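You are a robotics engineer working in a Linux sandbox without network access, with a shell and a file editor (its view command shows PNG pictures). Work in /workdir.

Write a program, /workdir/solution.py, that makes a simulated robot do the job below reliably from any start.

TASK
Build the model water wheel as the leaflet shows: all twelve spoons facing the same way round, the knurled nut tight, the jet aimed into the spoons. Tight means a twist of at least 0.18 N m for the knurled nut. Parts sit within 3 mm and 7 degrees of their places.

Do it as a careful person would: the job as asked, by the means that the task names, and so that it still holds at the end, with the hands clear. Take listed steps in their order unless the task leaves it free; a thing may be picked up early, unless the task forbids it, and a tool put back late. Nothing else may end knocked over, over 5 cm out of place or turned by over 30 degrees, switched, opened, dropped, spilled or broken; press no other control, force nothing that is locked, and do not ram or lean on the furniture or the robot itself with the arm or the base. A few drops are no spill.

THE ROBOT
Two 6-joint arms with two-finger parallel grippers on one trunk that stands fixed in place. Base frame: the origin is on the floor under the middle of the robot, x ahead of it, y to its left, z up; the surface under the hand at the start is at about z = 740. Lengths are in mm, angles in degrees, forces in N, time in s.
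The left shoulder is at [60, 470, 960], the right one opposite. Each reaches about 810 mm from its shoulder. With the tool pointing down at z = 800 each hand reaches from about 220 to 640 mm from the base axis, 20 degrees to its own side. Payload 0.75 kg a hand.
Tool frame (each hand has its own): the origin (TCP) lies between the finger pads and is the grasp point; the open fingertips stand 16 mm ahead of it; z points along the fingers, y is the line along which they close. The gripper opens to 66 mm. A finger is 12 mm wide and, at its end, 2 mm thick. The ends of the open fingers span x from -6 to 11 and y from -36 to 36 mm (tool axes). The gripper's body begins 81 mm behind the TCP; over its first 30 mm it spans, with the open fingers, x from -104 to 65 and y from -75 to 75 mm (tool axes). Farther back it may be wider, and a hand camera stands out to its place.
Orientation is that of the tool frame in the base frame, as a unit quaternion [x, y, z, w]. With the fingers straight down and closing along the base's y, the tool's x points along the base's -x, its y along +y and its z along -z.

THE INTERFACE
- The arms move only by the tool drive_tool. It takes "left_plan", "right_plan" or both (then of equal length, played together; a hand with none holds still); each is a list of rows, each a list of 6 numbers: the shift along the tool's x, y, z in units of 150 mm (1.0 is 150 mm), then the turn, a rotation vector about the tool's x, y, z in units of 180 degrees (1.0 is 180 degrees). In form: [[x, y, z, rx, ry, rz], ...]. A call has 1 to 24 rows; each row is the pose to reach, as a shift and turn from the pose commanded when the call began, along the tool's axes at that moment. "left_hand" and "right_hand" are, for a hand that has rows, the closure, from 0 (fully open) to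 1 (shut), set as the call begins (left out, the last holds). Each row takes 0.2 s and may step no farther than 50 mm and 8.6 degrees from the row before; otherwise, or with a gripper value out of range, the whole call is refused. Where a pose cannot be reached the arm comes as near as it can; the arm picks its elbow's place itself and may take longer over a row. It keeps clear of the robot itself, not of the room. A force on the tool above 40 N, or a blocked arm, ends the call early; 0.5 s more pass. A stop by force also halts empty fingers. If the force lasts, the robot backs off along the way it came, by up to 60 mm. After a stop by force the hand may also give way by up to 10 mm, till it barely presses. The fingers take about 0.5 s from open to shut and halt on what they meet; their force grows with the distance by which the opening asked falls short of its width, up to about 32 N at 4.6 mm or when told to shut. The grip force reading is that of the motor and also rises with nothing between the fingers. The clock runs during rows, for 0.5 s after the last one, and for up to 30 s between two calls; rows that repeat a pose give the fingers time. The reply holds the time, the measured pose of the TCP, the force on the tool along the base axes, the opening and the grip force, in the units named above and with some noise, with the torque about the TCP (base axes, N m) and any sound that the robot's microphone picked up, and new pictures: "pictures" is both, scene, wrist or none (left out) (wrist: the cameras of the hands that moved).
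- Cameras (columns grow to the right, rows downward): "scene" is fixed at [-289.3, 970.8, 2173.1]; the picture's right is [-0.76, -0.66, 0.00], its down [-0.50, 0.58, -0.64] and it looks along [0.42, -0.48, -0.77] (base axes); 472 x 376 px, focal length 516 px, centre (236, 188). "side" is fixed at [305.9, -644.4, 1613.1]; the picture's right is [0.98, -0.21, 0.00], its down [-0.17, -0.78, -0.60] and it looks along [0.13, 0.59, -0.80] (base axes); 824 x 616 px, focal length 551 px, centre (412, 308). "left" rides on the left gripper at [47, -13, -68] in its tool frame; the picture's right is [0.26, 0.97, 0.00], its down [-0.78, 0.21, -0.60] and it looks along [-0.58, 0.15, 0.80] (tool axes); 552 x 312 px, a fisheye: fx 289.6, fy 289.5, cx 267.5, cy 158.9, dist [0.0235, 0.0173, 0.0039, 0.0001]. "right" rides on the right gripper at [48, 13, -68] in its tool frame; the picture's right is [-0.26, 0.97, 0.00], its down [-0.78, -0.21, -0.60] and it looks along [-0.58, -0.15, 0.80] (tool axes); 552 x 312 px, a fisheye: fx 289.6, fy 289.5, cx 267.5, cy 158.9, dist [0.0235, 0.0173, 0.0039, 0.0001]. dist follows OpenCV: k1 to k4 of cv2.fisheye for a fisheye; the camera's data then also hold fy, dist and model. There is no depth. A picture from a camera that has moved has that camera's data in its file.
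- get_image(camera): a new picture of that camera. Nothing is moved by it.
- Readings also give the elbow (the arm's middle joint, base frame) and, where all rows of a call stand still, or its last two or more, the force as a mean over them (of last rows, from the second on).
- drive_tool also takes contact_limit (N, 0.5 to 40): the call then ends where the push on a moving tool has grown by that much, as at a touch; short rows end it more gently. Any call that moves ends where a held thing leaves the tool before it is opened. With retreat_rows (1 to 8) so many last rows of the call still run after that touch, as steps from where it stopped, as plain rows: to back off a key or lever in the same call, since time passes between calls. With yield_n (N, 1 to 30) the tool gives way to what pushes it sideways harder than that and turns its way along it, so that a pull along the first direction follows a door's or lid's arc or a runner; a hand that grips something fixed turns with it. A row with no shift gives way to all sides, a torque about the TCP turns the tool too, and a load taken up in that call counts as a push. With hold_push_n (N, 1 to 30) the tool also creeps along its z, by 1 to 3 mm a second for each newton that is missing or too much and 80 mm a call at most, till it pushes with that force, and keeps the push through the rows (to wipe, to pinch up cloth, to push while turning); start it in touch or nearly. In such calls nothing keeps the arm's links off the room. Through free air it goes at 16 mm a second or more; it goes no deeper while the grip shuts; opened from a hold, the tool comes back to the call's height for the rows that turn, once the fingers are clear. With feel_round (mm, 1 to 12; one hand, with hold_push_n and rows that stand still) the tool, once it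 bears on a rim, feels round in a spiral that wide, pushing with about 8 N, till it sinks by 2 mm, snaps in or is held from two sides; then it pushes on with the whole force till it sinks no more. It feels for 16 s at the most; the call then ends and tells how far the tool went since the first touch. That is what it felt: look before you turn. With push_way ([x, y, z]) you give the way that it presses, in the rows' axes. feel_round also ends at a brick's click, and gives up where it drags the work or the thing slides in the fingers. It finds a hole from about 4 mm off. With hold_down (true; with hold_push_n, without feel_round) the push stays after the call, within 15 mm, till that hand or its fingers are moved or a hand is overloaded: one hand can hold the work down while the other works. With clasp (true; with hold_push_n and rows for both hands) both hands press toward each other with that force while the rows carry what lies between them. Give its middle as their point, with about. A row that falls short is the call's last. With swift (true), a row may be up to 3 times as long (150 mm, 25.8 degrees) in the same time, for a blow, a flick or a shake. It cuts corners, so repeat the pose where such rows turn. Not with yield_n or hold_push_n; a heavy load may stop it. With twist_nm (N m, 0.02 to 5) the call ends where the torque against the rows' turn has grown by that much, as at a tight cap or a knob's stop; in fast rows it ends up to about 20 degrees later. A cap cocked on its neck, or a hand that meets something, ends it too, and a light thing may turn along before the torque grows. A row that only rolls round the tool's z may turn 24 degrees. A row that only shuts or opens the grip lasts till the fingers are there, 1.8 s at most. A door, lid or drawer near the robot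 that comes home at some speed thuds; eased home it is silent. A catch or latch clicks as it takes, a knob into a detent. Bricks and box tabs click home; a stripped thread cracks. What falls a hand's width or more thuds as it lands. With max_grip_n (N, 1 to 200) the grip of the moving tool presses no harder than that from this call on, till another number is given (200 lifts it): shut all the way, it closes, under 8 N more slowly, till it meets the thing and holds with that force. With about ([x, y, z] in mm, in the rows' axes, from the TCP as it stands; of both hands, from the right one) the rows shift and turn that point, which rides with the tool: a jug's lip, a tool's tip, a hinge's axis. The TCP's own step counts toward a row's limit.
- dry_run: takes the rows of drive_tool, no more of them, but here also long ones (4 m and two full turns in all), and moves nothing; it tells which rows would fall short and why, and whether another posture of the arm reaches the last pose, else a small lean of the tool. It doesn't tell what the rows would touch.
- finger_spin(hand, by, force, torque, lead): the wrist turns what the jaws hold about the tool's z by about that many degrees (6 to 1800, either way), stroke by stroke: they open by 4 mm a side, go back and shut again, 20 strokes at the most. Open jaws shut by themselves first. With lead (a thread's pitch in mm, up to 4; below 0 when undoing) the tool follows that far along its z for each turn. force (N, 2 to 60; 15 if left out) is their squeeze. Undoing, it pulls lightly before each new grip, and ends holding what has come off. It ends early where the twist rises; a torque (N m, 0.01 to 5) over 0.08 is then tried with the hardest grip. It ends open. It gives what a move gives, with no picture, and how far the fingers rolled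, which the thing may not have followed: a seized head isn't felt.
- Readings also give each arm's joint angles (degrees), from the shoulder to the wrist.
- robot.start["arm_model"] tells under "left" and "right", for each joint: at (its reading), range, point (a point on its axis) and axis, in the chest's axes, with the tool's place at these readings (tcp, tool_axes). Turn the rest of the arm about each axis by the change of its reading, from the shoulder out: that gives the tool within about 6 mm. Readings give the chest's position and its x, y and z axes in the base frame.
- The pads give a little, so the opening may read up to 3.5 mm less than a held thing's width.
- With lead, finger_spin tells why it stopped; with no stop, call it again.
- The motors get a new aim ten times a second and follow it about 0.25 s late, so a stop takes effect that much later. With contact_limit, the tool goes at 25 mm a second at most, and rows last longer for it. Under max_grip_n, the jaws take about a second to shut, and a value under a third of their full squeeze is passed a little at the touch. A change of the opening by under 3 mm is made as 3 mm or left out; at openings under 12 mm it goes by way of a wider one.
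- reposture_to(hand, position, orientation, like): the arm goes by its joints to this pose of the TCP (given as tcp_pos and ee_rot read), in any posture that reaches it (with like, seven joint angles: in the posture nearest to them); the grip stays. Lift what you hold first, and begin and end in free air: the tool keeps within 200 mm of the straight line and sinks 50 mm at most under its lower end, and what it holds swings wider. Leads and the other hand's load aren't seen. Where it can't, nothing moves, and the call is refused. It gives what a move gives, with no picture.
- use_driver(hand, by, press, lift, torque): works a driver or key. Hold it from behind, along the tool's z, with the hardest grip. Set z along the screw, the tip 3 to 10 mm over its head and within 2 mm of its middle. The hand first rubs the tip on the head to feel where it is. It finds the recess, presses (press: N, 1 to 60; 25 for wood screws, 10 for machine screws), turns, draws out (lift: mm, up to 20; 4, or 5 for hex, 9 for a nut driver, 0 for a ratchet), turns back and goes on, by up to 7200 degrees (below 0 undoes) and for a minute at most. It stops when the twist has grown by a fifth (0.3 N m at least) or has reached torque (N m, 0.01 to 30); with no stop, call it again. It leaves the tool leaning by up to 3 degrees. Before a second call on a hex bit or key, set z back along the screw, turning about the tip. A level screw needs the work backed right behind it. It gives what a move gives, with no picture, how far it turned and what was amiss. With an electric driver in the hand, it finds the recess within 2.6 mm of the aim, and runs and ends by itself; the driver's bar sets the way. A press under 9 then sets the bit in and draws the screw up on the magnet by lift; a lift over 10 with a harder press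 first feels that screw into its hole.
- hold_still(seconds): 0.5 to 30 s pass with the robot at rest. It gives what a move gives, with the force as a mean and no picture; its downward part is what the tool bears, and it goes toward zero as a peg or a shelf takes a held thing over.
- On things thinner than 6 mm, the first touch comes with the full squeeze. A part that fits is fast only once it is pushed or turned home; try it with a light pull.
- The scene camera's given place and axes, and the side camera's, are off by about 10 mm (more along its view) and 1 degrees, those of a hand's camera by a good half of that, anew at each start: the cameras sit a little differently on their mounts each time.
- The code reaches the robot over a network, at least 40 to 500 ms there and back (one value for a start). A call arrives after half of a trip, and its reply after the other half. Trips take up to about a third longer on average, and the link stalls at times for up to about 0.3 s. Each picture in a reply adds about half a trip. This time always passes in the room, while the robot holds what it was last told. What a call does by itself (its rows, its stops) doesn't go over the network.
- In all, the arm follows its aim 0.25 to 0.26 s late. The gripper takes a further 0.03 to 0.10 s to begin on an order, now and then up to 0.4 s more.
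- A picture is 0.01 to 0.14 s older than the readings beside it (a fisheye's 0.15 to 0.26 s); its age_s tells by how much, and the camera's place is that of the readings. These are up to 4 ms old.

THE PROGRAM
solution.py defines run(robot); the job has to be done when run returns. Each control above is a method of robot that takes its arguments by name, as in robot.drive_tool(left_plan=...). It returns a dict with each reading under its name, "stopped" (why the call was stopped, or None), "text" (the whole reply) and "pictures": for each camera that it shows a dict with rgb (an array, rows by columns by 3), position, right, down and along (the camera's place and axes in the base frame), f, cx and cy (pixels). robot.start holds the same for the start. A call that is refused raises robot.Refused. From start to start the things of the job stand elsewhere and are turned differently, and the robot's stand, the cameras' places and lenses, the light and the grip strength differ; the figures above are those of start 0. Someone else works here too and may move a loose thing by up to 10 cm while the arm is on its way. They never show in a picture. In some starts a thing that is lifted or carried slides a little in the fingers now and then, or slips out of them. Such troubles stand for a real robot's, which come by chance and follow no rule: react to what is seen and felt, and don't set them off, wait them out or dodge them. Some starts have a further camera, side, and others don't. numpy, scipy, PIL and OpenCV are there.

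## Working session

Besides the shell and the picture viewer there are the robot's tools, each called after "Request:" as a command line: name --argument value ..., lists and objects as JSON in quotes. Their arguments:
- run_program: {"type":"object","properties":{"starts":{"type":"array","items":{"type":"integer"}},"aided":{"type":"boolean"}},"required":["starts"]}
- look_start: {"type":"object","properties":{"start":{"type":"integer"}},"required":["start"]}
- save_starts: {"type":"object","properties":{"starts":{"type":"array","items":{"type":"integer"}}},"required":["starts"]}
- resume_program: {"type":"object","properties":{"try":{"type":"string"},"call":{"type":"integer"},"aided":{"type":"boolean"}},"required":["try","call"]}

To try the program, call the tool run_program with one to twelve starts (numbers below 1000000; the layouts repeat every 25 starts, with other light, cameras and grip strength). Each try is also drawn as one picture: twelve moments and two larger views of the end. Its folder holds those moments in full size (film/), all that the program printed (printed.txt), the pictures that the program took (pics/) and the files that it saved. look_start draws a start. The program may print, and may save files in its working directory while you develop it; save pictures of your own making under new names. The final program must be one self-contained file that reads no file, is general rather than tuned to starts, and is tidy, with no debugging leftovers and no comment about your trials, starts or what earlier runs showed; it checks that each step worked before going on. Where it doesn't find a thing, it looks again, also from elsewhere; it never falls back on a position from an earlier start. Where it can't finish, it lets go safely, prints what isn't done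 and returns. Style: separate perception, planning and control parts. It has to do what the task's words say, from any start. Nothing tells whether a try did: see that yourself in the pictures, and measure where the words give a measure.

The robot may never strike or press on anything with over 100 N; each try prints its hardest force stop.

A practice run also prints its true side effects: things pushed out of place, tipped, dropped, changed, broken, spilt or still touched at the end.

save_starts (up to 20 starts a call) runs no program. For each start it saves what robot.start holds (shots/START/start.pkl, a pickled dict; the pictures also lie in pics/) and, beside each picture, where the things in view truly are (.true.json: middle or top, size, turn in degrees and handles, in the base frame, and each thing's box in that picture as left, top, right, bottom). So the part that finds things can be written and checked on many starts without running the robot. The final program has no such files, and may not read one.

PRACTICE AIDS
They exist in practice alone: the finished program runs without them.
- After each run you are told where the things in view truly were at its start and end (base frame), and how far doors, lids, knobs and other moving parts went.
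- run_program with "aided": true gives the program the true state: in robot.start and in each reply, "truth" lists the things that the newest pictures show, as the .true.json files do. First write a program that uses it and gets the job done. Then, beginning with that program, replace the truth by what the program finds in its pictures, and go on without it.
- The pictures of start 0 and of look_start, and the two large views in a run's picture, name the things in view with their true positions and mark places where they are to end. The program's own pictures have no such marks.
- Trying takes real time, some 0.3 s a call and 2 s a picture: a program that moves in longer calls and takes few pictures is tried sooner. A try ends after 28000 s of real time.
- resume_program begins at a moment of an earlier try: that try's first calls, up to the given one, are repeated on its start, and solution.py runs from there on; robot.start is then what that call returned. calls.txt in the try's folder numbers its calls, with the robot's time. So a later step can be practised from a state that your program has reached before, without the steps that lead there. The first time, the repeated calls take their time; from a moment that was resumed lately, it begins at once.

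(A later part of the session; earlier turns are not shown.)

View /workdir/v/a.png

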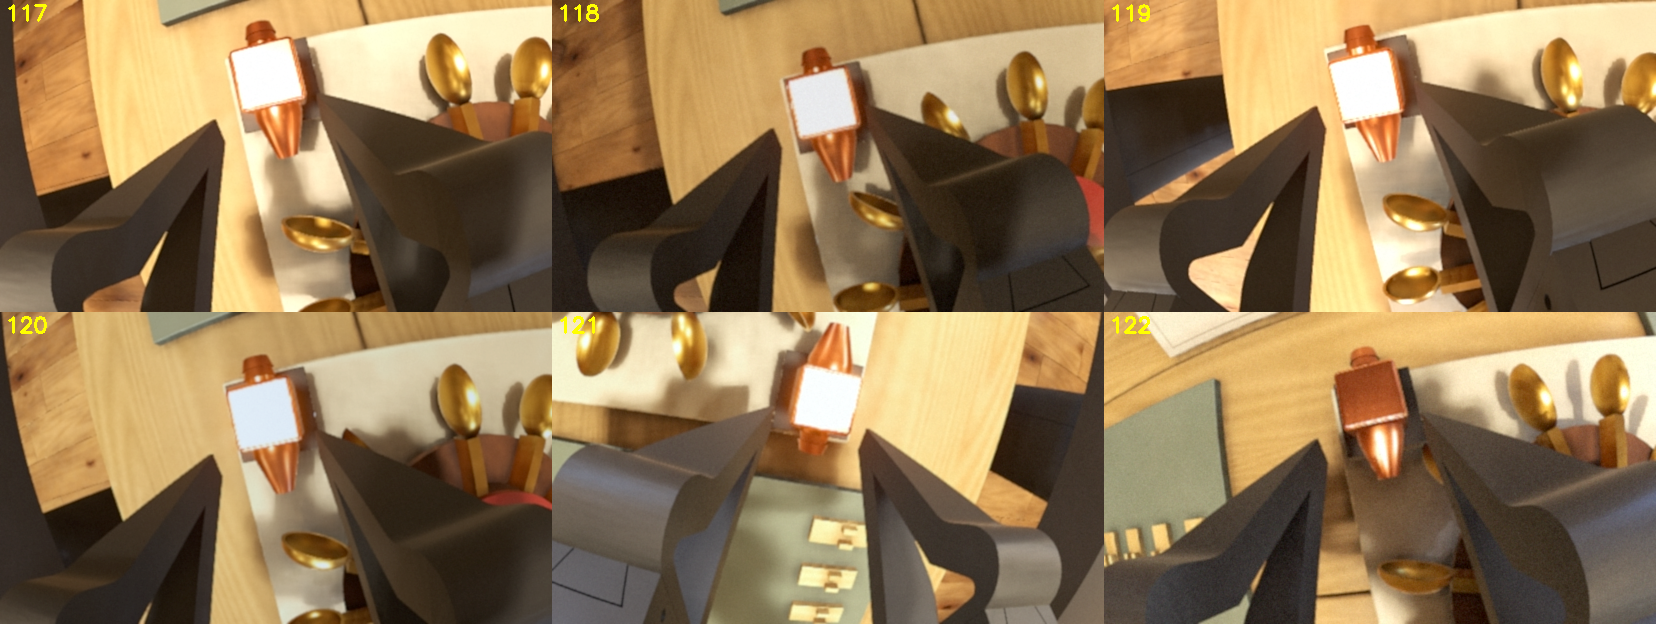

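```bash
cd /workdir; cat src/75_crew.py
```

```text
# ----------------------------------------------------------------------------------------------------------------
# Control: what the two arms do with parts
# ----------------------------------------------------------------------------------------------------------------

EMPTY_GAP, DRAG_PRESS, STUCK = 2.5, 5.0, 10.0
GENTLE_SQUEEZE, FULL_SQUEEZE = 10, 200


class Crew:
    """Both arms, and what they know of the scene."""

    def __init__(self, robot):
        self.arms = {side: Arm(robot, side) for side in OTHER}
        for side, arm in self.arms.items():
            arm.mate = self.arms[OTHER[side]]
        self.scene = Scene()
        self.planner = Planner(self.scene, {side: arm.calibration for side, arm in self.arms.items()})

    def obstacles(self, arm):
        return self.scene.things + arm.mate.things()

    def route(self, arm, pose):
        if not arm.reaches(pose):
            return None
        return plan_route(self.scene, arm, arm.calibration.joints(pose), self.obstacles(arm))

    def move(self, arm, pose, picture=False):
        """Goes to a pose through free air."""
        if not arm.sure:
            with contextlib.suppress(Trouble):
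                arm.rebase()
        route = self.route(arm, pose)
        if route is None:
            raise Trouble(f'the {arm.side} arm finds no free way')
        return arm.go_by(route, picture)

    def park(self, arm):
        pose = shift(330, -450 * INWARD[arm.side], 980) @ pointing(0, 0, 0)
        if np.linalg.norm((arm.pose - pose)[:3, 3]) > 30:
            self.move(arm, pose)

    def survey(self, arm, height, aside):
        """Views of one half of the table. Places to which the arm has no way are left out."""
        self.park(arm.mate)
        return [self.move(arm, pose, picture=True) for pose in survey_poses(arm.calibration, height, aside)
                if self.route(arm, pose) is not None]

    def inspect(self, arm, point, count, height=150):
        """Views of a point from different sides."""
        if arm.load is None and arm.gap < FULL_GAP - 3:
            arm.set_gap(FULL_GAP)
        poses = viewpoints(self.scene, arm, point, height, count, self.obstacles(arm))
        if not poses:
            raise Trouble(f'the {arm.side} arm finds no place to look from')
        return [self.move(arm, pose, picture=True) for pose in poses]

    def check_base(self, base, views):
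        """Moves the stand or the hub, and all that is joined to it, to where the views have it."""
        pose = refit_base(views, base, self.scene)
        if pose is None:
            raise Astray(base, f'the {base.shape.name} is not where it was')
        self.scene.move_base(base, pose)
        if base.shape is HUB and not self.scene.seated(COVER):
            self.count_spoons(base, views)

    def count_spoons(self, hub, views):
        """Notes which slots are filled. A spoon that counts as loose stays so, even in a slot."""
        slots = hub.pose @ seat_of(SPOON).poses
        bases = [[spoon.base for spoon in self.scene.at_place(SPOON, slot)] for slot in slots]
        seated, clear = np.array([(hub in some, None not in some) for some in bases]).T
        filled = clear & filled_slots(clear * slot_signs(views, hub, slots), seated)
        others = self.scene.without(*self.scene.seated(SPOON))
        self.scene.things[:] = others + [Thing(SPOON, slot, hub) for slot in slots[filled]]

    def check_part(self, part, views):
        """Moves a loose part, and a mat that it lies on or at, to where the views have them."""
        for mat in self.scene.all(RACK) + self.scene.all(TRAY):
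            if distances_to([mat], apply(part.pose, part.shape.outline)).min() < FIELD_REACH:
                mat.pose = refit_mat(views, mat, self.scene)
        found = refit_loose(views, part, self.scene)
        if min(found.merit, merit(views[-1:], found, self.scene.without(part), 2) + 0.2) < FAIR_MERIT:
            raise Astray(part, f'the {part.shape.name} is not where it was')
        part.pose = found.pose

    def check_load(self, arm, view):
        """Sees how a part lies in the hand. Returns whether that is still as its grip has it."""
        shape = arm.load.shape
        if arm.gap < EMPTY_GAP:
            raise Trouble(f'the {shape.name} is not in the hand')
        found = refit_held(view, shape, arm.grip, self.obstacles(arm))
        arm.load.merit = found.merit
        if found.merit < POOR_MERIT:
            raise Trouble(f'the {shape.name} cannot be made out in the hand')
        arm.load.pose = inverse(view.tool) @ found.pose
        distance, angle = deviation(shape, arm.load.pose, inverse(arm.grip.pose))
        if distance < 4.5 and angle < 9:
            return True
        width = arm.grip.width if abs(arm.gap - arm.grip.width) < 5 else round(arm.gap)
        arm.grip = Grip(inverse(arm.load.pose), width, opening_for(width), 0.0)
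        return False

    def reach(self, arm, goal):
        """Brings the open fingers from their stand-off to a pose. If they land on something, they try beside it."""
        def miss():
            return np.linalg.norm(step_between(arm.pose, aim)[:3])

        for aside in (0, -1.5, 1.5, -3, 3):
            aim = goal @ shift(0, aside, 0)
            arm.go_straight(backed(aim, 0.3))
            arm.go_straight(aim, pace=3, free=not aside)
            for _ in range(2):
                if miss() > 0.9:
                    arm.go_straight(aim, free=False)
            if miss() < 3.5:
                return
        raise Trouble(f'something is in the way of the {arm.side} hand')

    def shut(self, arm, grip, squeeze=FULL_SQUEEZE):
        arm.set_gap(0, max_grip_n=squeeze)
        if arm.gap < max(EMPTY_GAP, grip.width - 10):
            raise Trouble(f'the {arm.side} hand did not get hold')

    def grasp(self, arm, part, hold):
        self.reach(arm, arrival(part, hold))
        self.shut(arm, hold.grip)
        arm.load, arm.grip = Thing(part.shape, inverse(hold.grip.pose)), hold.grip

    def release(self, arm, gap, picture=False):
        arm.load = arm.grip = None
        arm.set_gap(gap, max_grip_n=FULL_SQUEEZE)
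        return arm.go_straight(backed(arm.pose), pace=5, picture=picture)

    def leave(self, arm):
        """Lets the load go, and leaves it to the scene as a loose part."""
        part = arm.held()[0]
        self.release(arm, arm.grip.gap)
        self.scene.things.append(part)

    def withdraw(self, arm):
        """Takes an empty hand back from what it is close to; or up, if the furniture is close behind it."""
        if arm.load is None and self.scene.room(apply(arm.pose, arm.points()), self.obstacles(arm)).min() < ROUTE_ROOM:
            arm.set_gap(opening_for(arm.gap) if arm.closure == 1 else arm.gap, max_grip_n=FULL_SQUEEZE)
            clear = self.scene.room(apply(backed(arm.pose), PALM.points), ()).min() > 0
            arm.go_straight(backed(arm.pose) if clear else shift(STAND_OFF * UP) @ arm.pose, pace=5, free=False)

    def lift(self, arm, height):
        """Raises the load, and sees how it lies in the hand. If it sticks, the hand leaves it where it was."""
        start, name = arm.pose, arm.load.shape.name
        view = arm.go_straight(shift(height * UP) @ start, pace=5, free=False, picture=True)
        if (arm.pose - start)[2, 3] < height - STUCK:
            arm.go_straight(start, pace=3, free=False)
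            self.leave(arm)
            raise Trouble(f'the {name} is stuck')
        self.check_load(arm, view)

    def take(self, arm, part, hold, views):
        """Takes up a loose part, of which there are some views."""
        self.planner.tried.append(arrival(part, hold))
        arm.set_gap(hold.grip.gap)
        self.check_part(part, views + [self.move(arm, backed(arrival(part, hold)), picture=True)])
        if np.linalg.norm(step_between(arm.pose, backed(arrival(part, hold))) / [1, 1, 1, 2, 2, 2]) > 8:
            raise Trouble(f'the {part.shape.name} lies otherwise than it seemed')
        self.grasp(arm, part, hold)
        self.scene.things.remove(part)
        axle = self.scene.stand.place + AXLE_TOP * UP
        threaded = np.linalg.norm((part.centre - axle)[:2]) < 15
        height = max(LIFT, threaded * (axle[2] + 20 - apply(part.pose, part.shape.corners)[:, 2].min()))
        self.lift(arm, height)
        sunk = height - (arm.held()[0].centre - part.centre)[2]
        if sunk > 14:
            self.lift(arm, sunk)

    def drag(self, arm, part, drag):
        """Presses the shut fingertips on a loose part, and draws it along."""
        self.planner.tried.append(drag.tool)
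        arm.set_gap(0)
        self.move(arm, backed(drag.tool))
        arm.go_straight(backed(drag.tool, 0.2))
        for move in (np.zeros(3), drag.move):
            arm.go_straight(shift(move - DRAG_PRESS * UP) @ drag.tool, pace=2, free=False)
        arm.go_straight(shift(LIFT * UP) @ arm.pose, pace=5)
        views, others = self.inspect(arm, part.centre + drag.move / 2, 2), self.scene.without(part)
        part.pose = best_of([refit(views, part.at(shift(share * drag.move) @ part.pose), LOOSE_SD, others)
                             for share in (0, 0.3, 0.6, 0.9)]).pose
        self.check_part(part, views)

    def pass_over(self, giver, hold):
        """Hands the load to the other arm, and gets out of its way; unless that sees it facing the other way."""
        taker, shape = giver.mate, giver.load.shape
        taker.set_gap(min(hold.grip.gap + 16, FULL_GAP))
        if not self.check_load(giver, self.move(giver, hold.meeting @ inverse(giver.load.pose), picture=True)):
            raise Trouble(f'the {shape.name} has slid in the hand')
        part = giver.held()[0]
        views = [self.move(taker, backed(arrival(part, hold), 2), picture=True)]
        views[0].blinds = hand_things(giver.pose, giver.gap)
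        part, lead = either_way(views, part, partial(refit_offered, views, giver.pose), ())
        if lead > -DOUBT:
            taker.set_gap(hold.grip.gap)
            views.append(taker.go_straight(backed(arrival(part, hold)), picture=True))
            views[1].blinds = views[0].blinds
            part = refit(views, part, SEATED_SD, ())
        if part.merit < FAIR_MERIT:
            raise Trouble(f'the {taker.side} hand cannot make out the {shape.name}')
        if lead <= -DOUBT:
            giver.load.pose = giver.load.pose @ TELLTALES[shape][0]
            giver.grip = giver.grip._replace(pose=inverse(giver.load.pose))
            return
        self.grasp(taker, part, hold)
        self.release(giver, giver.grip.gap)
        self.park(giver)
        self.check_load(taker, taker.look())

    def lower(self, arm, goal, entry):
        """Lowers the load from just over its entry to a pose, wriggling where it catches. Returns if it got there."""
        def tool(height, x=0.0, y=0.0, middle=(0.0, 0.0)):
            twist = 4 * x * y / max(np.hypot(x, y), 0.1)
            return shift(middle[0] + x, middle[1] + y, height) @ goal @ rz(twist) @ inverse(arm.load.pose)

        def miss():
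            return (arm.pose @ arm.load.pose - goal)[:3, 3]

        arm.go_straight(tool(entry + 2), pace=2)
        for height in np.linspace(entry - 4, -2, int(entry / 9) + 2):
            arm.go_straight(tool(height), pace=2, free=False)
            middle = np.zeros(2)
            for radius in (0.8, 1.5, 2.2):
                if miss()[2] > max(height + 2.5, 1.8):
                    middle -= 0.5 * miss()[:2] * (miss()[2] > entry - 1.5)
                    ring = [tool(height, *point, middle) for point in (*circle(radius, 12), (0, 0))]
                    arm.go_along([pose for pose in ring if arm.reaches(pose)], free=False)
            if miss()[2] > max(height, 0) + 3.5:
                return False
        return True

    def seat(self, arm, base, place, views):
        """Puts the load down into a place on the base, of which there are some views, and keeps hold of it."""
        shape, entry = arm.load.shape, seat_of(arm.load.shape).entry

        def tool(height):
            return shift(0, 0, height) @ base.pose @ place @ inverse(arm.load.pose)

        for height, go in ((HOVER, partial(self.move, arm)), (5, partial(arm.go_straight, pace=3))):
            views = views + [go(tool(entry + height), picture=True)]
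            if not self.check_load(arm, views[-1]):
                raise Trouble(f'the {shape.name} has slid in the hand')
            self.check_base(base, views)
            if self.scene.at_place(shape, base.pose @ place):
                raise Trouble(f'the place for the {shape.name} is taken')
        try:
            if not self.lower(arm, base.pose @ place, entry):
                raise Trouble(f'the {shape.name} does not go into its place')
        except Trouble:
            self.lift(arm, (tool(entry + HOVER) - arm.pose)[2, 3])
            raise

    def put_down(self, arm):
        """Lays the load on a free spot, and leaves it to the scene."""
        pose = self.planner.resting_pose(arm.side, arm.load, arm.points())
        if pose is None:
            raise Trouble(f'there is no room to put the {arm.load.shape.name} down')
        self.move(arm, shift(0, 0, 40) @ pose)
        for height in range(32, -9, -4):
            arm.go_straight(shift(0, 0, height) @ pose, pace=2, free=False)
            if (arm.pose - pose)[2, 3] > height + 3:
                break
        self.leave(arm)

    def turn_wheel(self, hub, angle):
        """Turns the wheel by its sleeve, anticlockwise by an angle or by as much of it as one stroke allows."""
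        things = self.scene.without(hub)
        strokes = [self.planner.stroke(side, SLEEVE_GRIPS, hub.pose, things, abs(angle)) for side in OTHER]
        if not any(strokes):
            raise Trouble('no hand can turn the wheel')
        stroke = min(filter(None, strokes), key=lambda item: item.cost)
        arm, headings = self.arms[stroke.side], stroke.headings[::-1 if angle > 0 else 1]
        self.park(arm.mate)
        before = hub.pose
        self.check_base(hub, self.inspect(arm, hub.centre, 2))
        frame = shift(hub.place) @ shift(-before[:3, 3]) @ before
        tools = [frame @ rz(turn) @ stroke.grip.pose for turn in headings]
        arm.set_gap(stroke.grip.gap)
        self.move(arm, backed(tools[0]))
        self.reach(arm, tools[0])
        self.shut(arm, stroke.grip, GENTLE_SQUEEZE)
        arm.go_along(tools[1:], free=False)
        self.scene.move(hub, hub.pose @ rz(headings[-1] - headings[0]))
        self.release(arm, stroke.grip.gap)

    def draw_stand(self, arm, stand, move):
        """Slides the bare stand by its axle."""
        grip = AXLE_GRIPS[self.planner.pick_costs(arm.side, stand, AXLE_GRIPS, self.scene.without(stand)).argmin()]
        arm.set_gap(grip.gap)
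        self.move(arm, backed(stand.pose @ grip.pose))
        self.reach(arm, stand.pose @ grip.pose)
        self.shut(arm, grip)
        start = aim = arm.pose
        for _ in range(4):
            rest = (move - (arm.pose - start)[:3, 3]) * [1, 1, 0]
            if np.linalg.norm(rest) > 3:
                aim = shift(0.9 * rest) @ aim
                arm.go_straight(aim, pace=2, free=False)
        arm.go_straight(arm.pose, free=False)
        stand.pose = shift((arm.pose - start)[:3, 3] * [1, 1, 0]) @ stand.pose
        self.release(arm, grip.gap)
```

```bash
cd /workdir; cat src/64_plan.py
```

```text
# ----------------------------------------------------------------------------------------------------------------
# Planning: which hand takes a part how, and passes it on where
# ----------------------------------------------------------------------------------------------------------------

OTHER = {LEFT: RIGHT, RIGHT: LEFT}
PASS_COST, SHORTLIST = 4.0, 24
LEAST_ROOM, TIGHT_ROOM = 1.8, 0.3
MOST_DRAW, DRAG_LENGTH = 42.0, 25.0

# What a palm keeps clear while it swings round.
PALM_BERTH = PALM.centre + 1.3 * (PALM.points - PALM.centre)

# Where hands may meet: the cost, x and y from the axle, and the height over the table.
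MEETING_PLACES = ((0, -90, 170, 90), (0.3, -90, 170, 130), (0.6, -130, 110, 130), (1, -120, -150, 130),
                  (1.5, -130, 0, 170))
ALL_TURNS = np.array([nudge(np.r_[0, 0, 0, turn])
                      for turn in Rotation.random(1500, np.random.default_rng(0)).as_rotvec(degrees=True)])

# A hand and its grip; meeting is the pose at which it gets the part from the other hand.
Hold = namedtuple('Hold', 'side grip meeting askew', defaults=(None, STRAIGHT))
Way = namedtuple('Way', 'cost holds')
Stroke = namedtuple('Stroke', 'cost side grip headings')
Drag = namedtuple('Drag', 'cost side tool move')


def backed(tool, times=1):
    return tool @ shift(0, 0, -times * STAND_OFF)


def arrival(part, hold):
    """The pose of the tool at which the fingers shut on a part."""
    return part.pose @ hold.grip.pose @ hold.askew


def reach_costs(calibration, *poses):
    """The cost of postures; each of the sets of poses has to be within reach."""
    joints = [calibration.rough_joints(some) for some in poses]
    room = np.min([joint_room(some) for some in joints], 0)
    elbow, twist = np.nan_to_num(joints[0][..., 2]), np.nan_to_num(joints[0][..., 3])
    costs = 3 * np.exp(-np.maximum(room, 0) / 7) + 2 * np.exp((LEAST_JOINTS[2] - elbow) / 25) + (twist / 90) ** 2
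    return np.where(room > 2, costs, np.inf)


def squeeze_costs(room, least=LEAST_ROOM):
    return np.where(room > least, 4 * np.exp((least - np.maximum(room, least)) / 1.5), np.inf)


@cache
def swept_points(width, gap):
    return np.r_[approach_points(gap), finger_points(width)].astype(np.float32)


# Where room is tight, the sloping backs of the fingers may rub by so much, for each of the swept points.
RUB = np.clip(abs(swept_points(0, 0)[:, 1]) - 1.4, 0, 2.5) * (swept_points(0, 0)[:, 2] > 0)


def grip_points(grips):
    """For each grip, the points (in the part's frame) that the hand takes up as it comes and shuts."""
    return np.array([apply(grip.pose, swept_points(grip.width, grip.gap)) for grip in grips], np.float32)


@cache
def askew_grips(shape):
    """For each way of coming askew, the grips of a shape as the hand then comes, with what that costs."""
    found = []
    for askew in ASKEW:
        grips = [grip._replace(pose=grip.pose @ askew) for grip in grips_of(shape)]
        room = shape.distances(grip_points([grip._replace(width=grip.gap) for grip in grips])).min(1)
        extras = squeeze_costs(room, TIGHT_ROOM) + np.linalg.norm(step_of(askew)[3:]) / 20
        found.append([grip._replace(cost=grip.cost + extra) for grip, extra in zip(grips, extras)])
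    return found


def shortlist(costs, count=SHORTLIST):
    return [k for k in np.argsort(costs)[:count] if np.isfinite(costs[k])]


def cheapest(ways):
    return sorted(ways, key=lambda way: way.cost)


def pair_costs(grip, others):
    """How hard it is for two hands to have a part at once, the one by this grip and the other by each of those."""
    costs = np.full(len(others), np.inf)
    apart = [k for k, other in enumerate(others) if angle_between(grip.pose[:3, 2], other.pose[:3, 2]) > 55]
    if apart:
        hand = hand_things(grip.pose, grip.gap) + hand_things(grip.pose, grip.width)[1:]
        costs[apart] = squeeze_costs(distances_to(hand, grip_points([others[k] for k in apart])).min(1), 2.0)
    return costs


def joined(heads, tails):
    """For each way of one hold, the best of the tails to which it can pass the part."""
    found = []
    for side in OTHER:
        own = [way for way in heads if way.holds[0].side == side]
        fitting = [way for way in tails if way.holds[0].side != side][:SHORTLIST]
        if own and fitting:
            grips = [way.holds[0].grip for way in own]
            costs = np.array([tail.cost + pair_costs(tail.holds[0].grip, grips) for tail in fitting])
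            found += [Way(way.cost + PASS_COST + costs[best, k], way.holds + fitting[best].holds)
                      for k, (way, best) in enumerate(zip(own, costs.argmin(0))) if np.isfinite(costs[best, k])]
    return cheapest(found)


class Planner:
    """Finds the ways by which parts get from where they are into their seats.

    tried holds the poses of the tool at which it has reached for a part. If one is still there, that did not work.
    """

    def __init__(self, scene, calibrations):
        self.scene, self.calibrations, self.tried = scene, calibrations, []

    def repeat_costs(self, tools):
        apart = (tools[:, None] @ shift(PINCH) - np.reshape(self.tried, (-1, 4, 4)) @ shift(PINCH)) / [0.5, 0.5, 0.5, 8]
        return 6 * np.exp(-np.square(apart).sum((2, 3))).sum(1)

    def room_costs(self, poses, grips, things, least=LEAST_ROOM, rub=0.0):
        """For the hand with each grip on the part at each pose. It may come close to what is under it."""
        if not len(grips):
            return np.zeros(0)
        room = self.scene.room(apply_each(poses, grip_points(grips)) + 1.3 * UP, things)
        return squeeze_costs((room + rub).min(1), least)

    def pick_costs(self, side, part, grips, others, tight=False):
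        tools = part.pose @ np.array([grip.pose for grip in grips])
        costs = reach_costs(self.calibrations[side], tools, backed(tools), shift(0, 0, LIFT) @ tools)
        costs += [grip.cost for grip in grips] + 2 * (1 + tools[:, 2, 2]) + 12 * tight * abs(tools[:, 2, 1])
        costs += self.repeat_costs(tools)
        costs[tools[:, 2, 2] > -0.4] = np.inf
        some = np.flatnonzero(np.isfinite(costs))
        least, rub = (TIGHT_ROOM, RUB) if tight else (LEAST_ROOM, 0.0)
        costs[some] += self.room_costs(part.pose, [grips[k] for k in some], others, least, rub)
        return costs

    def picks(self, part, sides, tight):
        """The ways of one hold by which a part can be taken from where it lies, with good room or tight."""
        grips, others, ways = grips_of(part.shape), self.scene.without(part), []
        for side in sides:
            costs = np.array([self.pick_costs(side, part, some, others, tight)
                              for some in (askew_grips(part.shape) if tight else [grips])])
            ways += [Way(cost, (Hold(side, grip, askew=ASKEW[k] if tight else STRAIGHT),))
                     for grip, cost, k in zip(grips, costs.min(0), costs.argmin(0)) if np.isfinite(cost)]
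        return cheapest(ways)

    def drag_move(self, part):
        """The level move of a part, through free room, after most of which it is clearly easier to take; or None."""
        others, points = self.scene.without(part), apply(part.pose, part.shape.outline) + 3 * UP
        least = min(self.scene.room(points, others).min() - 0.5, 1)

        def is_free(move):
            way = points + np.outer([0.15, 0.4, 0.65, 0.9], move)[:, None]
            return (self.scene.room(way, others).min() > least and self.scene.on_table(way).all()
                    and unrest(part.at(shift(move) @ part.pose), others) < unrest(part, others) + 0.05)

        def cost(move):
            moved, flat = part.at(shift(0.6 * move) @ part.pose), points * [1, 1, 0] + (points[:, 2].min() + 3) * UP
            picks = np.concatenate([self.pick_costs(side, moved, grips_of(part.shape), others) for side in OTHER])
            return np.minimum(np.sort(picks)[:4], 10).mean() - min(distances_to(others, flat + 0.6 * move).min(), 8)

        best = min(filter(is_free, np.c_[circle(DRAG_LENGTH, 12), np.zeros(12)]), key=cost, default=None)
        return best if best is not None and cost(best) < cost(np.zeros(3)) - 2 else None

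    def drag(self, part):
        """How shut fingertips, pressed on the middle of a part, can draw it to where it can be gripped; or None."""
        move = None if self.scene.on_wheel(part) else self.drag_move(part)
        if move is None:
            return None
        points = apply(part.pose, part.shape.points)
        weights = np.exp((points - part.centre)[:, 2] - np.linalg.norm((points - part.centre)[:, :2], axis=1) / 2)
        ridge = np.r_[np.average(points[:, :2], 0, weights), points[weights.argmax(), 2]]
        tools = np.array([shift(ridge - 1.5 * unit(move)) @ grip.pose for grip in PRESS_GRIPS])
        hands = apply_each(tools, approach_points(0)) + 2 * UP
        room = self.scene.room(np.array([hands, hands + move]), self.scene.without(part)).min((0, 2))
        common = squeeze_costs(room, 1.0) + self.repeat_costs(tools) + [grip.cost for grip in PRESS_GRIPS]
        common += 3 * abs(tools[:, :3, 0] @ part.pose[:3, 0]) * (part.shape is SPOON)
        found = []
        for side in OTHER:
            costs = common + reach_costs(self.calibrations[side], tools, backed(tools), shift(move) @ tools)
            found += [Drag(costs[k], side, tools[k], move) for k in shortlist(costs, 1)]
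        return min(found, key=lambda item: item.cost, default=None)

    def in_turn(self, parts):
        """Some loose parts: those on the wheel first, then the easiest to take; those last on which another lies."""
        def cost(part):
            above = apply(part.pose, part.shape.outline) + np.multiply.outer([4, 9, 16, 25], UP)[:, None]
            covered = distances_to([other for other in parts if other is not part], above).min() < 0.5
            ease = min([way.cost for way in self.picks(part, OTHER, False)], default=50)
            return ease + 200 * covered - 100 * self.scene.on_wheel(part)
        return sorted(parts, key=cost)

    def goal_costs(self, side, shape, grips, goals):
        """For each goal and grip, the cost of the arm's postures while it seats the part."""
        tools = goals[:, None] @ np.array([grip.pose for grip in grips])
        hovering = shift(0, 0, seat_of(shape).entry + HOVER) @ tools
        costs = reach_costs(self.calibrations[side], tools, hovering, backed(tools))
        costs[tools[..., 2, 2] > -0.45] = np.inf
        camera_low = np.maximum(-tools[..., 2, 0], 0)
        costs += [root_cost(grip) for grip in grips] if shape is SPOON else 8 * camera_low
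        some = np.isfinite(costs)
        costs[some] += np.maximum(0, 12 - self.scene.off_leaflet(apply_each(tools[some], PALM.corners)).min(-1))
        return costs

    def nearest_goal(self, side, joints, shape, grip, goals):
        """The number of the goal that suits a grip, and the arm's present joints, best."""
        lengths = travel(joints, self.calibrations[side].rough_joints(goals @ grip.pose))
        return np.argmin(self.goal_costs(side, shape, [grip], goals)[:, 0] + np.nan_to_num(lengths) / 250)

    def seated(self, ways, shape, goals, things, least=LEAST_ROOM):
        """Those of some ways of one hold that can end in a seat (taken or not), with that added to their costs."""
        found, things = [], [thing for thing in things if thing not in self.scene.seated(shape)]
        for side in OTHER:
            own = [way for way in ways if way.holds[0].side == side]
            if own:
                costs = self.goal_costs(side, shape, [way.holds[0].grip for way in own], goals)
                best, costs = costs.argmin(0), costs.min(0)
                some = np.flatnonzero(np.isfinite(costs))
                costs[some] += self.room_costs(goals[best[some]], [own[k].holds[0].grip for k in some], things, least)
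                found += [Way(way.cost + cost, way.holds) for way, cost in zip(own, costs) if np.isfinite(cost)]
        return cheapest(found)

    def meeting(self, shape, grips, things):
        """The cost of the best pose of a part at which the hands can have it by these grips (by side), and the pose."""
        stand = self.scene.stand
        middle = np.mean([apply(grip.pose, PINCH) for grip in grips.values()], 0)
        points = np.concatenate([apply(grip.pose, hand_points(grip.gap)) for grip in grips.values()] + [shape.outline])
        best = (np.inf, None)
        for extra, x, y, height in MEETING_PLACES:
            if extra < best[0] - 1:
                place = shift(max(stand.place[0] + x, 340), stand.place[1] + y, TABLE + height)
                poses = place @ ALL_TURNS @ shift(-middle)
                costs = sum((reach_costs(self.calibrations[side], poses @ grip.pose, poses @ backed(grip.pose, 2))
                             for side, grip in grips.items()), extra)
                some = np.array(shortlist(costs, 16), int)
                for k in some[self.scene.room(apply_each(poses[some], points), things).min(1) > ROUTE_ROOM][:1]:
                    best = min(best, (costs[k], poses[k]), key=lambda item: item[0])
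        return best

    def met(self, way, shape, things):
        """The way with a place for each of its passes."""
        cost, holds = way.cost, way.holds[:1]
        for giver, taker in zip(way.holds, way.holds[1:]):
            extra, pose = self.meeting(shape, {giver.side: giver.grip, taker.side: taker.grip}, things)
            cost, holds = cost + 0.5 * extra, holds + (taker._replace(meeting=pose),)
        return Way(cost, holds)

    def way(self, shape, firsts, goals, things, least=LEAST_ROOM):
        """The best way from one of the first holds to one of the goals, with up to two passes; or None."""
        if not len(goals):
            return None
        found, tails = self.seated(firsts, shape, goals, things, least)[:1], None
        spare = [Way(grip.cost, (Hold(side, grip),)) for side in OTHER for grip in grips_of(shape)]
        for passes in (1, 2):
            if not firsts or found and found[0].cost < firsts[0].cost + passes * (PASS_COST + 2):
                break
            tails = self.seated(spare, shape, goals, things) if tails is None else joined(spare, tails)
            met = (self.met(way, shape, things) for way in joined(firsts, tails)[:SHORTLIST])
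            found = cheapest(found + list(itertools.islice((way for way in met if np.isfinite(way.cost)), 3)))
        return found[0] if found else None

    def way_from_table(self, part, goals, sides=tuple(OTHER)):
        things = self.scene.without(part)
        ways = (self.way(part.shape, self.picks(part, sides, tight), goals, things) for tight in (False, True))
        return next(filter(None, ways), None)

    def way_from_hand(self, side, shape, grip, goals):
        return self.way(shape, [Way(0.0, (Hold(side, grip),))], goals, self.scene.things, least=-1.0)

    def stroke(self, side, grips, frame, things, most):
        """The grip, and the headings from first to last, of a long clockwise turn of a frame about its z; or None."""
        step, calibration = 5, self.calibrations[side]
        headings = np.arange(720, 0, -step)
        turns = frame @ np.array([rz(angle) for angle in headings[:360 // step]])
        found = []
        for grip in grips:
            joints, hand = calibration.rough_joints(turns @ grip.pose), np.r_[hand_points(grip.gap), PALM_BERTH]
            costs = reach_costs(calibration, turns @ grip.pose, turns @ backed(grip.pose))
            free = (joint_room(joints) > 6) & (abs(joints - np.roll(joints, 1, 0)).max(1) < 3 * step)
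            free[free] = self.scene.room(apply_each(turns[free] @ grip.pose, hand), things).min(1) > 9
            costs[~free] = np.inf
            for count in range(7, most // step + 2, 6):
                means = np.lib.stride_tricks.sliding_window_view(np.tile(costs, 2), count).mean(1)[:len(turns)]
                first = means.argmin()
                cost = means[first] + grip.cost - count * step / 30
                found += [Stroke(cost, side, grip, headings[first:first + count])] if np.isfinite(cost) else []
        return min(found, key=lambda stroke: stroke.cost, default=None)

    def wheel_turn(self, hold, slots, free):
        """By how many slots the wheel should be turned (anticlockwise), for a hold to get at its free slots."""
        costs = self.goal_costs(hold.side, SPOON, [hold.grip], slots)[:, 0]
        handy = costs < costs.min() + 1.2
        if handy[free].any():
            return 0
        return max(range(-SLOTS // 2, SLOTS // 2),
                   key=lambda count: (handy & np.roll(free, count)).sum() - abs(count) / 9)

    def steadyings(self, side):
        """The best grips by which a hand can keep the wheel from turning, each with its cost and its spoon."""
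        grips = pinches(shift(32, 0, 0) @ rx(180), STEM_WIDTH, (-45, -55), (1.0,))
        found = []
        for spoon in self.scene.seated(SPOON):
            tools = spoon.pose @ np.array([grip.pose for grip in grips])
            costs = (reach_costs(self.calibrations[side], tools, backed(tools))
                     + self.room_costs(spoon.pose, grips, self.scene.without(spoon)))
            found += [(cost, spoon, grip) for cost, grip in zip(costs, grips) if np.isfinite(cost)]
        return sorted(found, key=lambda item: item[0])[:12]

    def tightening(self, nut):
        """The best stroke to turn the nut, with the spoon and the grip by which the other hand holds; or None."""
        found = []
        for side in OTHER:
            for cost, spoon, grip in self.steadyings(OTHER[side]):
                holder = hand_things(spoon.pose @ grip.pose, grip.gap)
                stroke = self.stroke(side, NUT_GRIPS, shift(nut.place), holder, 120)
                found += [(stroke.cost + 0.4 * cost, stroke, spoon, grip)] if stroke else []
        return min(found, key=lambda item: item[0])[1:] if found else None

    def stand_shift(self, stand, home):
        """The shift of the stand, not far from its home, after which a hand will get at the socket; or None."""
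        ways = [Way(0.0, (Hold(side, grip),)) for side in OTHER for grip in grips_of(NOZZLE)]

        def cost(move):
            pose = shift(move) @ stand.pose
            wheel = Thing(WHEEL, pose @ seat_of(HUB).poses[0])
            found = self.seated(ways, NOZZLE, pose @ seat_of(NOZZLE).poses, [stand.at(pose), wheel], TIGHT_ROOM)
            return found[0].cost if found else np.inf

        moves = [home + apply(rz(veer), [-MOST_DRAW, 0, 0]) - stand.place for veer in range(-20, 21, 10)]
        moves = [move for move in moves if np.linalg.norm(move) < MOST_DRAW + 5
                 and distances_to(self.scene.without(stand), apply(stand.pose, STAND.outline) + move).min() > 2]
        best = min(moves, key=cost, default=None)
        return best if moves and cost(np.zeros(3)) > cost(best) + 3 else None

    def free_spots(self, radius):
        """Flat spots on the table or on a mat, with so much free room round them."""
        (x0, y0), (x1, y1) = self.scene.bounds + [[radius + 30], [-radius - 30]]
        spots = np.mgrid[x0:x1:12, y0:y1:12, TABLE:TABLE + MAT + 1:MAT].reshape(3, -1).T
        rings = np.array([np.c_[circle(share * radius), np.full(24, 6)] for share in (0, 0.4, 0.75, 1)])
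        room = self.scene.room(spots[:, None, None] + rings, self.scene.things)
        return spots[(room > 4).all((1, 2)) & (room[:, :-1] < 8).all((1, 2))]

    def resting_pose(self, side, load, points):
        """A pose of the tool at which its load lies low on a free, flat spot; or None. The points are those of both."""
        turns = ALL_TURNS[ALL_TURNS[:, 2, 2] < -0.4] @ shift(-load.centre)
        lows = apply_each(turns, points)[..., 2].min(1)
        handy = SHOULDERS[side] + [380, 100 * INWARD[side], 0]
        spots = [(np.linalg.norm((spot - handy)[:2]) - 4 * margin, spot)
                 for margin in (0, 25) for spot in self.free_spots(load.shape.radius + margin)]
        for _, spot in sorted(spots, key=lambda item: item[0])[:60]:
            poses = np.array([shift(spot - low * UP) for low in lows]) @ turns
            for k in shortlist(reach_costs(self.calibrations[side], poses, backed(poses)) - lows / 2, 8):
                if self.scene.room(apply(poses[k], points) + 4 * UP, self.scene.things).min() > 2:
                    return poses[k]
        return None
```

```bash
cd /workdir; cat src/70_arm.py; cat src/35_robot.py; cat dev/lg.sh
```

```text
# ----------------------------------------------------------------------------------------------------------------
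# Control
# ----------------------------------------------------------------------------------------------------------------

ROW_UNITS = np.array([150.0, 150.0, 150.0, 180.0, 180.0, 180.0])
MOST_ROWS = 24


class Arm:
    """Leads one arm, with allowance for the sag and the friction of its joints.

    mate is the other arm. load is what the hand holds, in the tool's frame, and grip is the grip by which it does.
    """

    def __init__(self, robot, side):
        self.robot, self.side = robot, side
        self.read(robot.start)
        picture = robot.start['pictures'][side]
        camera = shift(picture['position'])
        camera[:3, :3] = Rotation.from_matrix(np.c_[picture['right'], picture['down'], picture['along']]).as_matrix()
        self.calibration = Calibration(side, inverse(self.reading) @ camera)
        self.command, self.sure = self.reading, False
        self.trims = np.zeros((2, 6))
        self.closure = 0.0
        self.mate = self.load = self.grip = None

    def read(self, reply):
        self.reading = shift(reply[self.side + '_tcp_pos'])
        self.reading[:3, :3] = Rotation.from_quat(reply[self.side + '_ee_rot']).as_matrix()
        self.joints = solve_joints(self.side, self.reading)
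        self.gap = reply[self.side + '_finger_gap']
        self.force = np.array(reply[self.side + '_contact_force'])
        self.torque = np.array(reply[self.side + '_ft_torque'])

    def ask(self, control, **arguments):
        try:
            reply = control(**arguments)
        except self.robot.Refused as refusal:
            raise Trouble(f'the robot refused a move of the {self.side} arm: {refusal}') from refusal
        self.read(reply)
        self.mate.read(reply)
        return reply

    @property
    def pose(self):
        return self.calibration.tool(self.joints)

    def twist_about(self, point):
        """The torque (N m) on the hand about the upright axis through a point."""
        return (self.torque + cross(self.pose[:3, 3] - point, self.force) / 1000)[2]

    def points(self):
        """Points of the hand and of what it holds, in the tool's frame."""
        points = hand_points(self.gap)
        return points if self.load is None else np.r_[points, apply(self.load.pose, self.load.shape.outline)]

    def held(self):
        return [] if self.load is None else [Thing(self.load.shape, self.pose @ self.load.pose)]

    def things(self):
        """The arm and what it holds, as things to keep clear of."""
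        frames = self.calibration.frames(self.joints)
        return hand_things(frames[-1], self.gap) + [Thing(ARM_LINK, frames[3] @ shift(0, 0, -FOREARM))] + self.held()

    def reaches(self, pose):
        return joint_room(self.calibration.joints(pose), JOINT_SLACK) > 0

    def band(self, joints):
        mass = 0.0 if self.load is None else self.load.shape.mass
        return np.array(sag_and_friction(self.side, joints, mass)) + self.trims

    def rebase(self):
        """Commands the pose at which the arm stands, so that the command is known. Only in free air."""
        joints = self.joints - self.band(self.joints)[0]
        pose, sign = tool_pose(self.side, joints), INWARD[self.side]
        like = np.insert(joints * [sign, 1, 1, sign, 1, sign], 2, 0.0)
        self.ask(self.robot.reposture_to, hand=self.side, position=pose[:3, 3].tolist(), like=like.tolist(),
                 orientation=Rotation.from_matrix(pose[:3, :3]).as_quat().tolist())
        self.command, self.sure = pose, True

    def play(self, poses, **options):
        """Commands poses, one to a row, with more rows between those that are too far apart."""
        rows, before = [], self.command
        for pose in poses:
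            step = step_between(before, pose)
            count = int(max(np.linalg.norm(step[:3]) / 47, np.linalg.norm(step[3:]) / 8.3)) + 1
            rows += poses_between(before, pose, count)
            before = pose
        *firsts, last = np.array_split(rows, -(-len(rows) // MOST_ROWS))
        for part in firsts:
            self.call(part)
        return self.call(last, **options)

    def call(self, rows, **options):
        plan = [(step_between(self.command, row) / ROW_UNITS).tolist() for row in rows]
        orders = {self.side + '_plan': plan, self.side + '_hand': self.closure}
        reply = self.ask(self.robot.drive_tool, **orders, **options)
        self.command = rows[-1]
        if reply['stopped'] or 'out of reach' in reply['text']:
            self.command, self.sure, self.mate.sure = self.reading, False, False
            raise Trouble(f'the {self.side} arm was stopped: {reply["stopped"] or "out of reach"}')
        return reply

    def follow(self, aims, free=True, picture=False):
        """Leads the joints through aims, one to a row, and lets them come to rest. It learns from free moves."""
        commands, before, push = [], self.joints, np.zeros(6)
        for aim in aims:
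            push = np.clip(push + (aim - before) / 0.02, -1, 1)
            sag, friction = self.band(aim)
            commands.append(aim - sag + push * friction)
            before = aim
        commands += [commands[-1]] * 2 + [aims[-1] - sag]
        poses = [tool_pose(self.side, joints) for joints in commands]
        reply = self.play(poses, pictures='wrist' if picture else 'none')
        if free and np.linalg.norm((self.reading - tool_pose(self.side, aims[-1]))[:3, 3]) > 20:
            self.sure = False
            raise Trouble(f'the {self.side} arm did not get where it should')
        if free:
            miss = np.clip(self.joints - aims[-1], -0.3, 0.3) * (abs(push) == 1)
            self.trims += 0.12 * np.array([miss, -miss * push])
        return self.view_of(reply) if picture else None

    def go_by(self, route, picture=False):
        """Goes through free air, straight in the joints from one end of a leg to the next."""
        aims, before = [], self.joints
        for joints in route:
            length = travel(before, joints)
            if length > 1 or joints is route[-1]:
                turn = np.linalg.norm(step_between(tool_pose(self.side, before), tool_pose(self.side, joints))[3:])
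                count = int(max(length / 34, turn / 7, abs(joints - before).max() / 7.5)) + 2
                shares = np.minimum(np.arange(count) + 0.5, count - 1) / (count - 1)
                aims += list(before + np.outer(shares, joints - before))
                before = joints
        return self.follow(aims, picture=picture)

    def go_along(self, poses, free=True, picture=False):
        """Leads the tool through poses, one to a row."""
        aims = np.array([self.calibration.joints(pose) for pose in poses])
        if not poses or joint_room(aims, JOINT_SLACK).min() < 0:
            raise Trouble(f'the {self.side} arm cannot reach that')
        return self.follow([self.joints + 0.02 * np.clip((aims[0] - self.joints) / 0.02, -1, 1), *aims], free, picture)

    def go_straight(self, pose, pace=8.0, free=True, picture=False):
        """Goes to a pose in a straight line, by so many mm a row."""
        step = step_between(self.pose, pose)
        count = int(max(np.linalg.norm(step[:3]), 3 * np.linalg.norm(step[3:])) / pace) + 1
        return self.go_along(poses_between(self.pose, pose, count), free, picture)

    def set_gap(self, gap, **options):
        self.closure = float(np.clip(1 - gap / FULL_GAP, 0, 1))
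        self.call([self.command] * 2, **options)

    def view_of(self, reply):
        view = View(reply['pictures'][self.side], self.calibration, self.joints, self.gap)
        view.blinds = self.held() + self.mate.things()
        return view

    def look(self):
        self.ask(self.robot.hold_still, seconds=0.5)
        return self.view_of(self.robot.get_image(camera=self.side))
# ----------------------------------------------------------------------------------------------------------------
# The robot
# ----------------------------------------------------------------------------------------------------------------

LEFT, RIGHT = 'left', 'right'
INWARD = {LEFT: -1, RIGHT: 1}
SHOULDERS = {LEFT: np.array([60.0, 470.0, 960.0]), RIGHT: np.array([60.0, -470.0, 960.0])}
ELBOW, FOREARM, HAND = np.array([60.0, 0.0, 300.0]), 300.0, 199.8
LEAST_JOINTS = np.array([-110.0, -85.0, 28.0, -125.0, 13.0, -173.0])
MOST_JOINTS = np.array([110.0, 69.5, 165.0, 125.0, 120.0, 173.0])
JOINT_SLACK = np.array([10.0, 1.5, 9.0, 10.0, 5.0, 2.0])
JOINT_AXES = np.array([2, 1, 1, 2, 1, 2])
FULL_GAP = 66.0


def joint_frames(side, joints):
    """The frames of the six joints, each after its turn, and that of the tool."""
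    frames = [shift(SHOULDERS[side]) @ rz(joints[0])]
    for link in (ry(joints[1]), shift(ELBOW) @ ry(joints[2]), shift(0, 0, FOREARM) @ rz(joints[3]), ry(joints[4]),
                 rz(joints[5]), shift(0, 0, HAND)):
        frames.append(frames[-1] @ link)
    return np.array(frames)


def tool_pose(side, joints):
    return joint_frames(side, joints)[-1]


def solve_joints(side, poses):
    """The joint angles for poses of the tool, with the elbow up and the wrist bent down; NaN where it is too far."""
    wrist = poses[..., :3, 3] - HAND * poses[..., :3, 2] - SHOULDERS[side]
    upper, crook = np.linalg.norm(ELBOW), np.arctan2(ELBOW[0], ELBOW[2])
    cosine = (dot(wrist, wrist) - upper ** 2 - FOREARM ** 2) / (2 * upper * FOREARM)
    bend = np.arccos(np.where(abs(cosine) <= 1, cosine, np.nan))
    swing = np.arctan2(wrist[..., 1], wrist[..., 0])
    lift = (np.arctan2(np.hypot(wrist[..., 0], wrist[..., 1]), wrist[..., 2])
            - np.arctan2(FOREARM * np.sin(bend), upper + FOREARM * cosine))
    level = np.stack([np.cos(swing), np.sin(swing), 0 * swing], -1)
    along = level * np.sin(lift + bend)[..., None] + UP * np.cos(lift + bend)[..., None]
    sideways = cross(UP, level)
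    turn = np.stack([cross(sideways, along), sideways, along], -2) @ poses[..., :3, :3]
    return np.degrees(np.stack([swing, lift - crook, bend + crook, np.arctan2(turn[..., 1, 2], turn[..., 0, 2]),
                                np.arccos(np.clip(turn[..., 2, 2], -1, 1)),
                                np.arctan2(turn[..., 2, 1], -turn[..., 2, 0])], -1))


def joint_room(joints, slack=0.0):
    """How far the joints are from the ends of the ranges that are planned with, or from some slack beyond."""
    return np.nan_to_num((np.minimum(joints - LEAST_JOINTS, MOST_JOINTS - joints) + slack).min(-1), nan=-180.0)


def weight_torques(side, joints, load=0.0):
    """The torques (N m) that the arm's own weight and a load (kg) put on its joints."""
    frames = joint_frames(side, joints)
    axes, torques = frames[np.arange(6), :3, JOINT_AXES], np.zeros(6)
    for link, mass, centre in ((1, 0.8, ELBOW / 2), (2, 0.7, (0, 0, 170)), (4, 0.15, (0, 0, 45)),
                               (5, 0.65, (-12, 0, 100)), (5, load, (0, 0, HAND + 15))):
        levers = apply(frames[link], centre) - frames[:link + 1, :3, 3]
        torques[:link + 1] -= 9.81e-3 * mass * cross(axes[:link + 1], levers)[:, 2]
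    return torques


def sag_and_friction(side, joints, load):
    """How far (degrees) the joints hang below their commands, and how far friction holds them back."""
    torques = weight_torques(side, joints, load)
    return (np.array([0, 0.22, -0.1, 0, 0, 0]) + [0, 0.175, 0.12, 0.8, 0.6, 0] * torques,
            np.array([0.16, 0.55, 0.25, 0.14, 0.26, 0.18]) + [0, 0.095, 0.05, 0, 0, 0] * abs(torques))


def pointing(bearing, lean, roll):
    """The tool's orientation: down, leaning out along a bearing, and rolled about its own z."""
    return rz(bearing) @ ry(180 - lean) @ rz(roll)


def bearing_of(side, point):
    return heading(point - SHOULDERS[side])


FINGER_SECTIONS = np.array([(15.15, -1.43, 8.59, 0.16, 1.39), (-36, -20.1, 18.42, 5.4, 25), (-47, -25, 28.5, 6, 28),
                            (-62, -29, 29, 6, 28.5), (-81, -24, 24, 6, 28.5)])
FINGER = Shape('finger', [loft(FINGER_SECTIONS)])
FINGER_END = Shape('finger', [loft(FINGER_SECTIONS[:2], 2.0)], 0.5)
PALM = Shape('palm', [block(56, 150, -115, -81, spacing=14), block(80, 70, -200, -115, spacing=16),
                      block(45, 54, -115, -56, 43, spacing=12), block(80, 54, -135, -81, -64, spacing=14)], 3.0)
ARM_LINK = Shape('forearm', [block(70, 80, 0, FOREARM + 30, spacing=25)], 5.0)


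def finger_ring(z, count=4):
    """Points round a finger at one height."""
    a, b, c, d = (np.interp(-z, -FINGER_SECTIONS[:, 0], bound) for bound in FINGER_SECTIONS.T[1:])
    along = np.linspace(a, b, count)
    return np.c_[np.r_[along, b, along[::-1], a], np.repeat([c, (c + d) / 2, d, (c + d) / 2], [count, 1, count, 1]),
                 np.full(2 * count + 2, z)]


FINGER_RINGS = np.array([finger_ring(z)
                         for z in (15.1, 12, 9, 5, 1, -4, -9, -15, -21, -28, -36, -42, -47, -55, -62, -72)])
FINGER_POINTS = FINGER_RINGS.reshape(-1, 3)
FINGER_SLABS = np.concatenate([FINGER_RINGS[:-2], FINGER_RINGS[1:-1]], 1)


def finger_poses(gap):
    """Where the two fingers are in the tool's frame; the second is the mirror image of the first."""
    return shift(0, gap / 2, 0), np.diag([1.0, -1.0, 1.0, 1.0]) @ shift(0, gap / 2, 0)


def finger_points(gap):
    return np.concatenate([apply(pose, FINGER_POINTS) for pose in finger_poses(gap)])
#!/bin/bash
# usage: lg.sh run start from to
awk -v a=$3 -v b=$4 '$1>=a && $1<=b' /workdir/runs/$1_start$2/log.txt | sed -E 's/ [0-9.]+s$//; s/  +/ /g; s/\[ /[/' | cut -c1-${5:-170}
```

```bash
cd /workdir; bash dev/lg.sh 035 116 385 470 | cut -c1-220
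```

```text
387 loose spoon l 2 m 1.06 [-0.2 0.4 0.1 0.3 -0.6 0. ] 
387 way from_table 12.8 L:F-x3l45cr > R:F-x31l-30cr
389 loose spoon l 3 m 1.03 [-0. -0.1 0. 0.2 0.5 -0. ] 
391 reach [0. -0.1 -0.1 -0.1 0.1 -0.1]
392 shut l gap 11.20 of 12
393 held spoon l 1 m 0.81 [-0.5 -0.7 0.2 0.7 -0.1 0.7] gap 11.2
393 lift 30.00 [-0.3 -0.6 0.9]
393 way from_hand 6.3 L:F-x2l45cr > R:F-x31l-30cr
395 held spoon l 1 m 0.72 [-3.1 4.6 -10.5 -0.8 18.1 -1.1] gap 11.2
395 TROUBLE the spoon has slid in the hand
397 held spoon l 1 m 0.80 [0.1 -0.1 0.2 0.1 -0.4 0.1] gap 11.2
400 base hub l 2 m 1.02 [0.6 0.3 -0.2 0. 0. -0.1] 
400 way from_hand 6.1 L:F-x3l63cr > R:F-x31l-15cr
403 held spoon l 1 m 0.76 [1. 0. -0.2 0.9 -0.3 1.4] gap 11.2
405 offered spoon r 1 m 1.04 [3.6 -2.5 12.4 -1.8 -18.4 -0.1] lead 23
406 TROUBLE the right arm cannot reach that
408 held spoon l 1 m 0.66 [0.6 0.1 -0.5 0.5 0.4 1. ] gap 11.2
413 base hub l 2 m 1.00 [-0.2 0.1 -0.1 0. -0. -0.2] 
413 way from_hand 6.1 L:F-x3l63cr > R:F-x31l-15cr
416 held spoon l 1 m 0.78 [0.9 -0.2 -0.3 0.7 -0.1 1.5] gap 11.2
418 offered spoon r 1 m 1.07 [4.1 -2.5 11.8 -1.5 -16.8 -0.3] lead 20
419 TROUBLE the right arm cannot reach that
421 held spoon l 1 m 0.76 [0.9 -0.2 -0.4 0.6 0. 1.4] gap 11.2
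426 base hub l 2 m 1.02 [0.2 0.2 0.1 0. -0. 0.3] 
426 way from_hand 6.1 L:F-x3l63cr > R:F-x31l-15cr
429 held spoon l 1 m 0.76 [0.8 -0.3 0.3 0.2 -1. 1. ] gap 11.2
431 offered spoon r 1 m 1.01 [4.2 -2.6 10.7 -0.5 -17. 0.1] lead 23
432 TROUBLE the right arm cannot reach that
434 held spoon l 1 m 0.77 [1. -0.1 0. 0.6 -0.5 1.3] gap 11.2
439 base hub l 2 m 0.98 [-0.3 -0.1 -0. 0. 0. -0.4] 
439 way from_hand 6.1 L:F-x3l63cr > R:F-x31l-15cr
442 held spoon l 1 m 0.76 [0.4 0.1 -0.1 0.2 -0.1 0.6] gap 11.2
444 offered spoon r 1 m 1.04 [4.1 -2.6 11.1 -0.9 -16.7 0.8] lead 18
445 TROUBLE the right arm cannot reach that
445 put_down
459 way from_table 7.4 L:E+x4l0cb > R:F-x31l-15cr
459 chose spoon [544.2 376.4 752.7]
465 loose spoon l 2 m 1.05 [0.1 0.6 -0.3 -5.1 0.1 1. ] 
465 way from_table 8.4 L:E+x4l0cb > R:F-x31l-15cr
469 loose spoon l 3 m 1.05 [-0.1 -0.2 -0.3 0.2 -0.2 1. ] 
```

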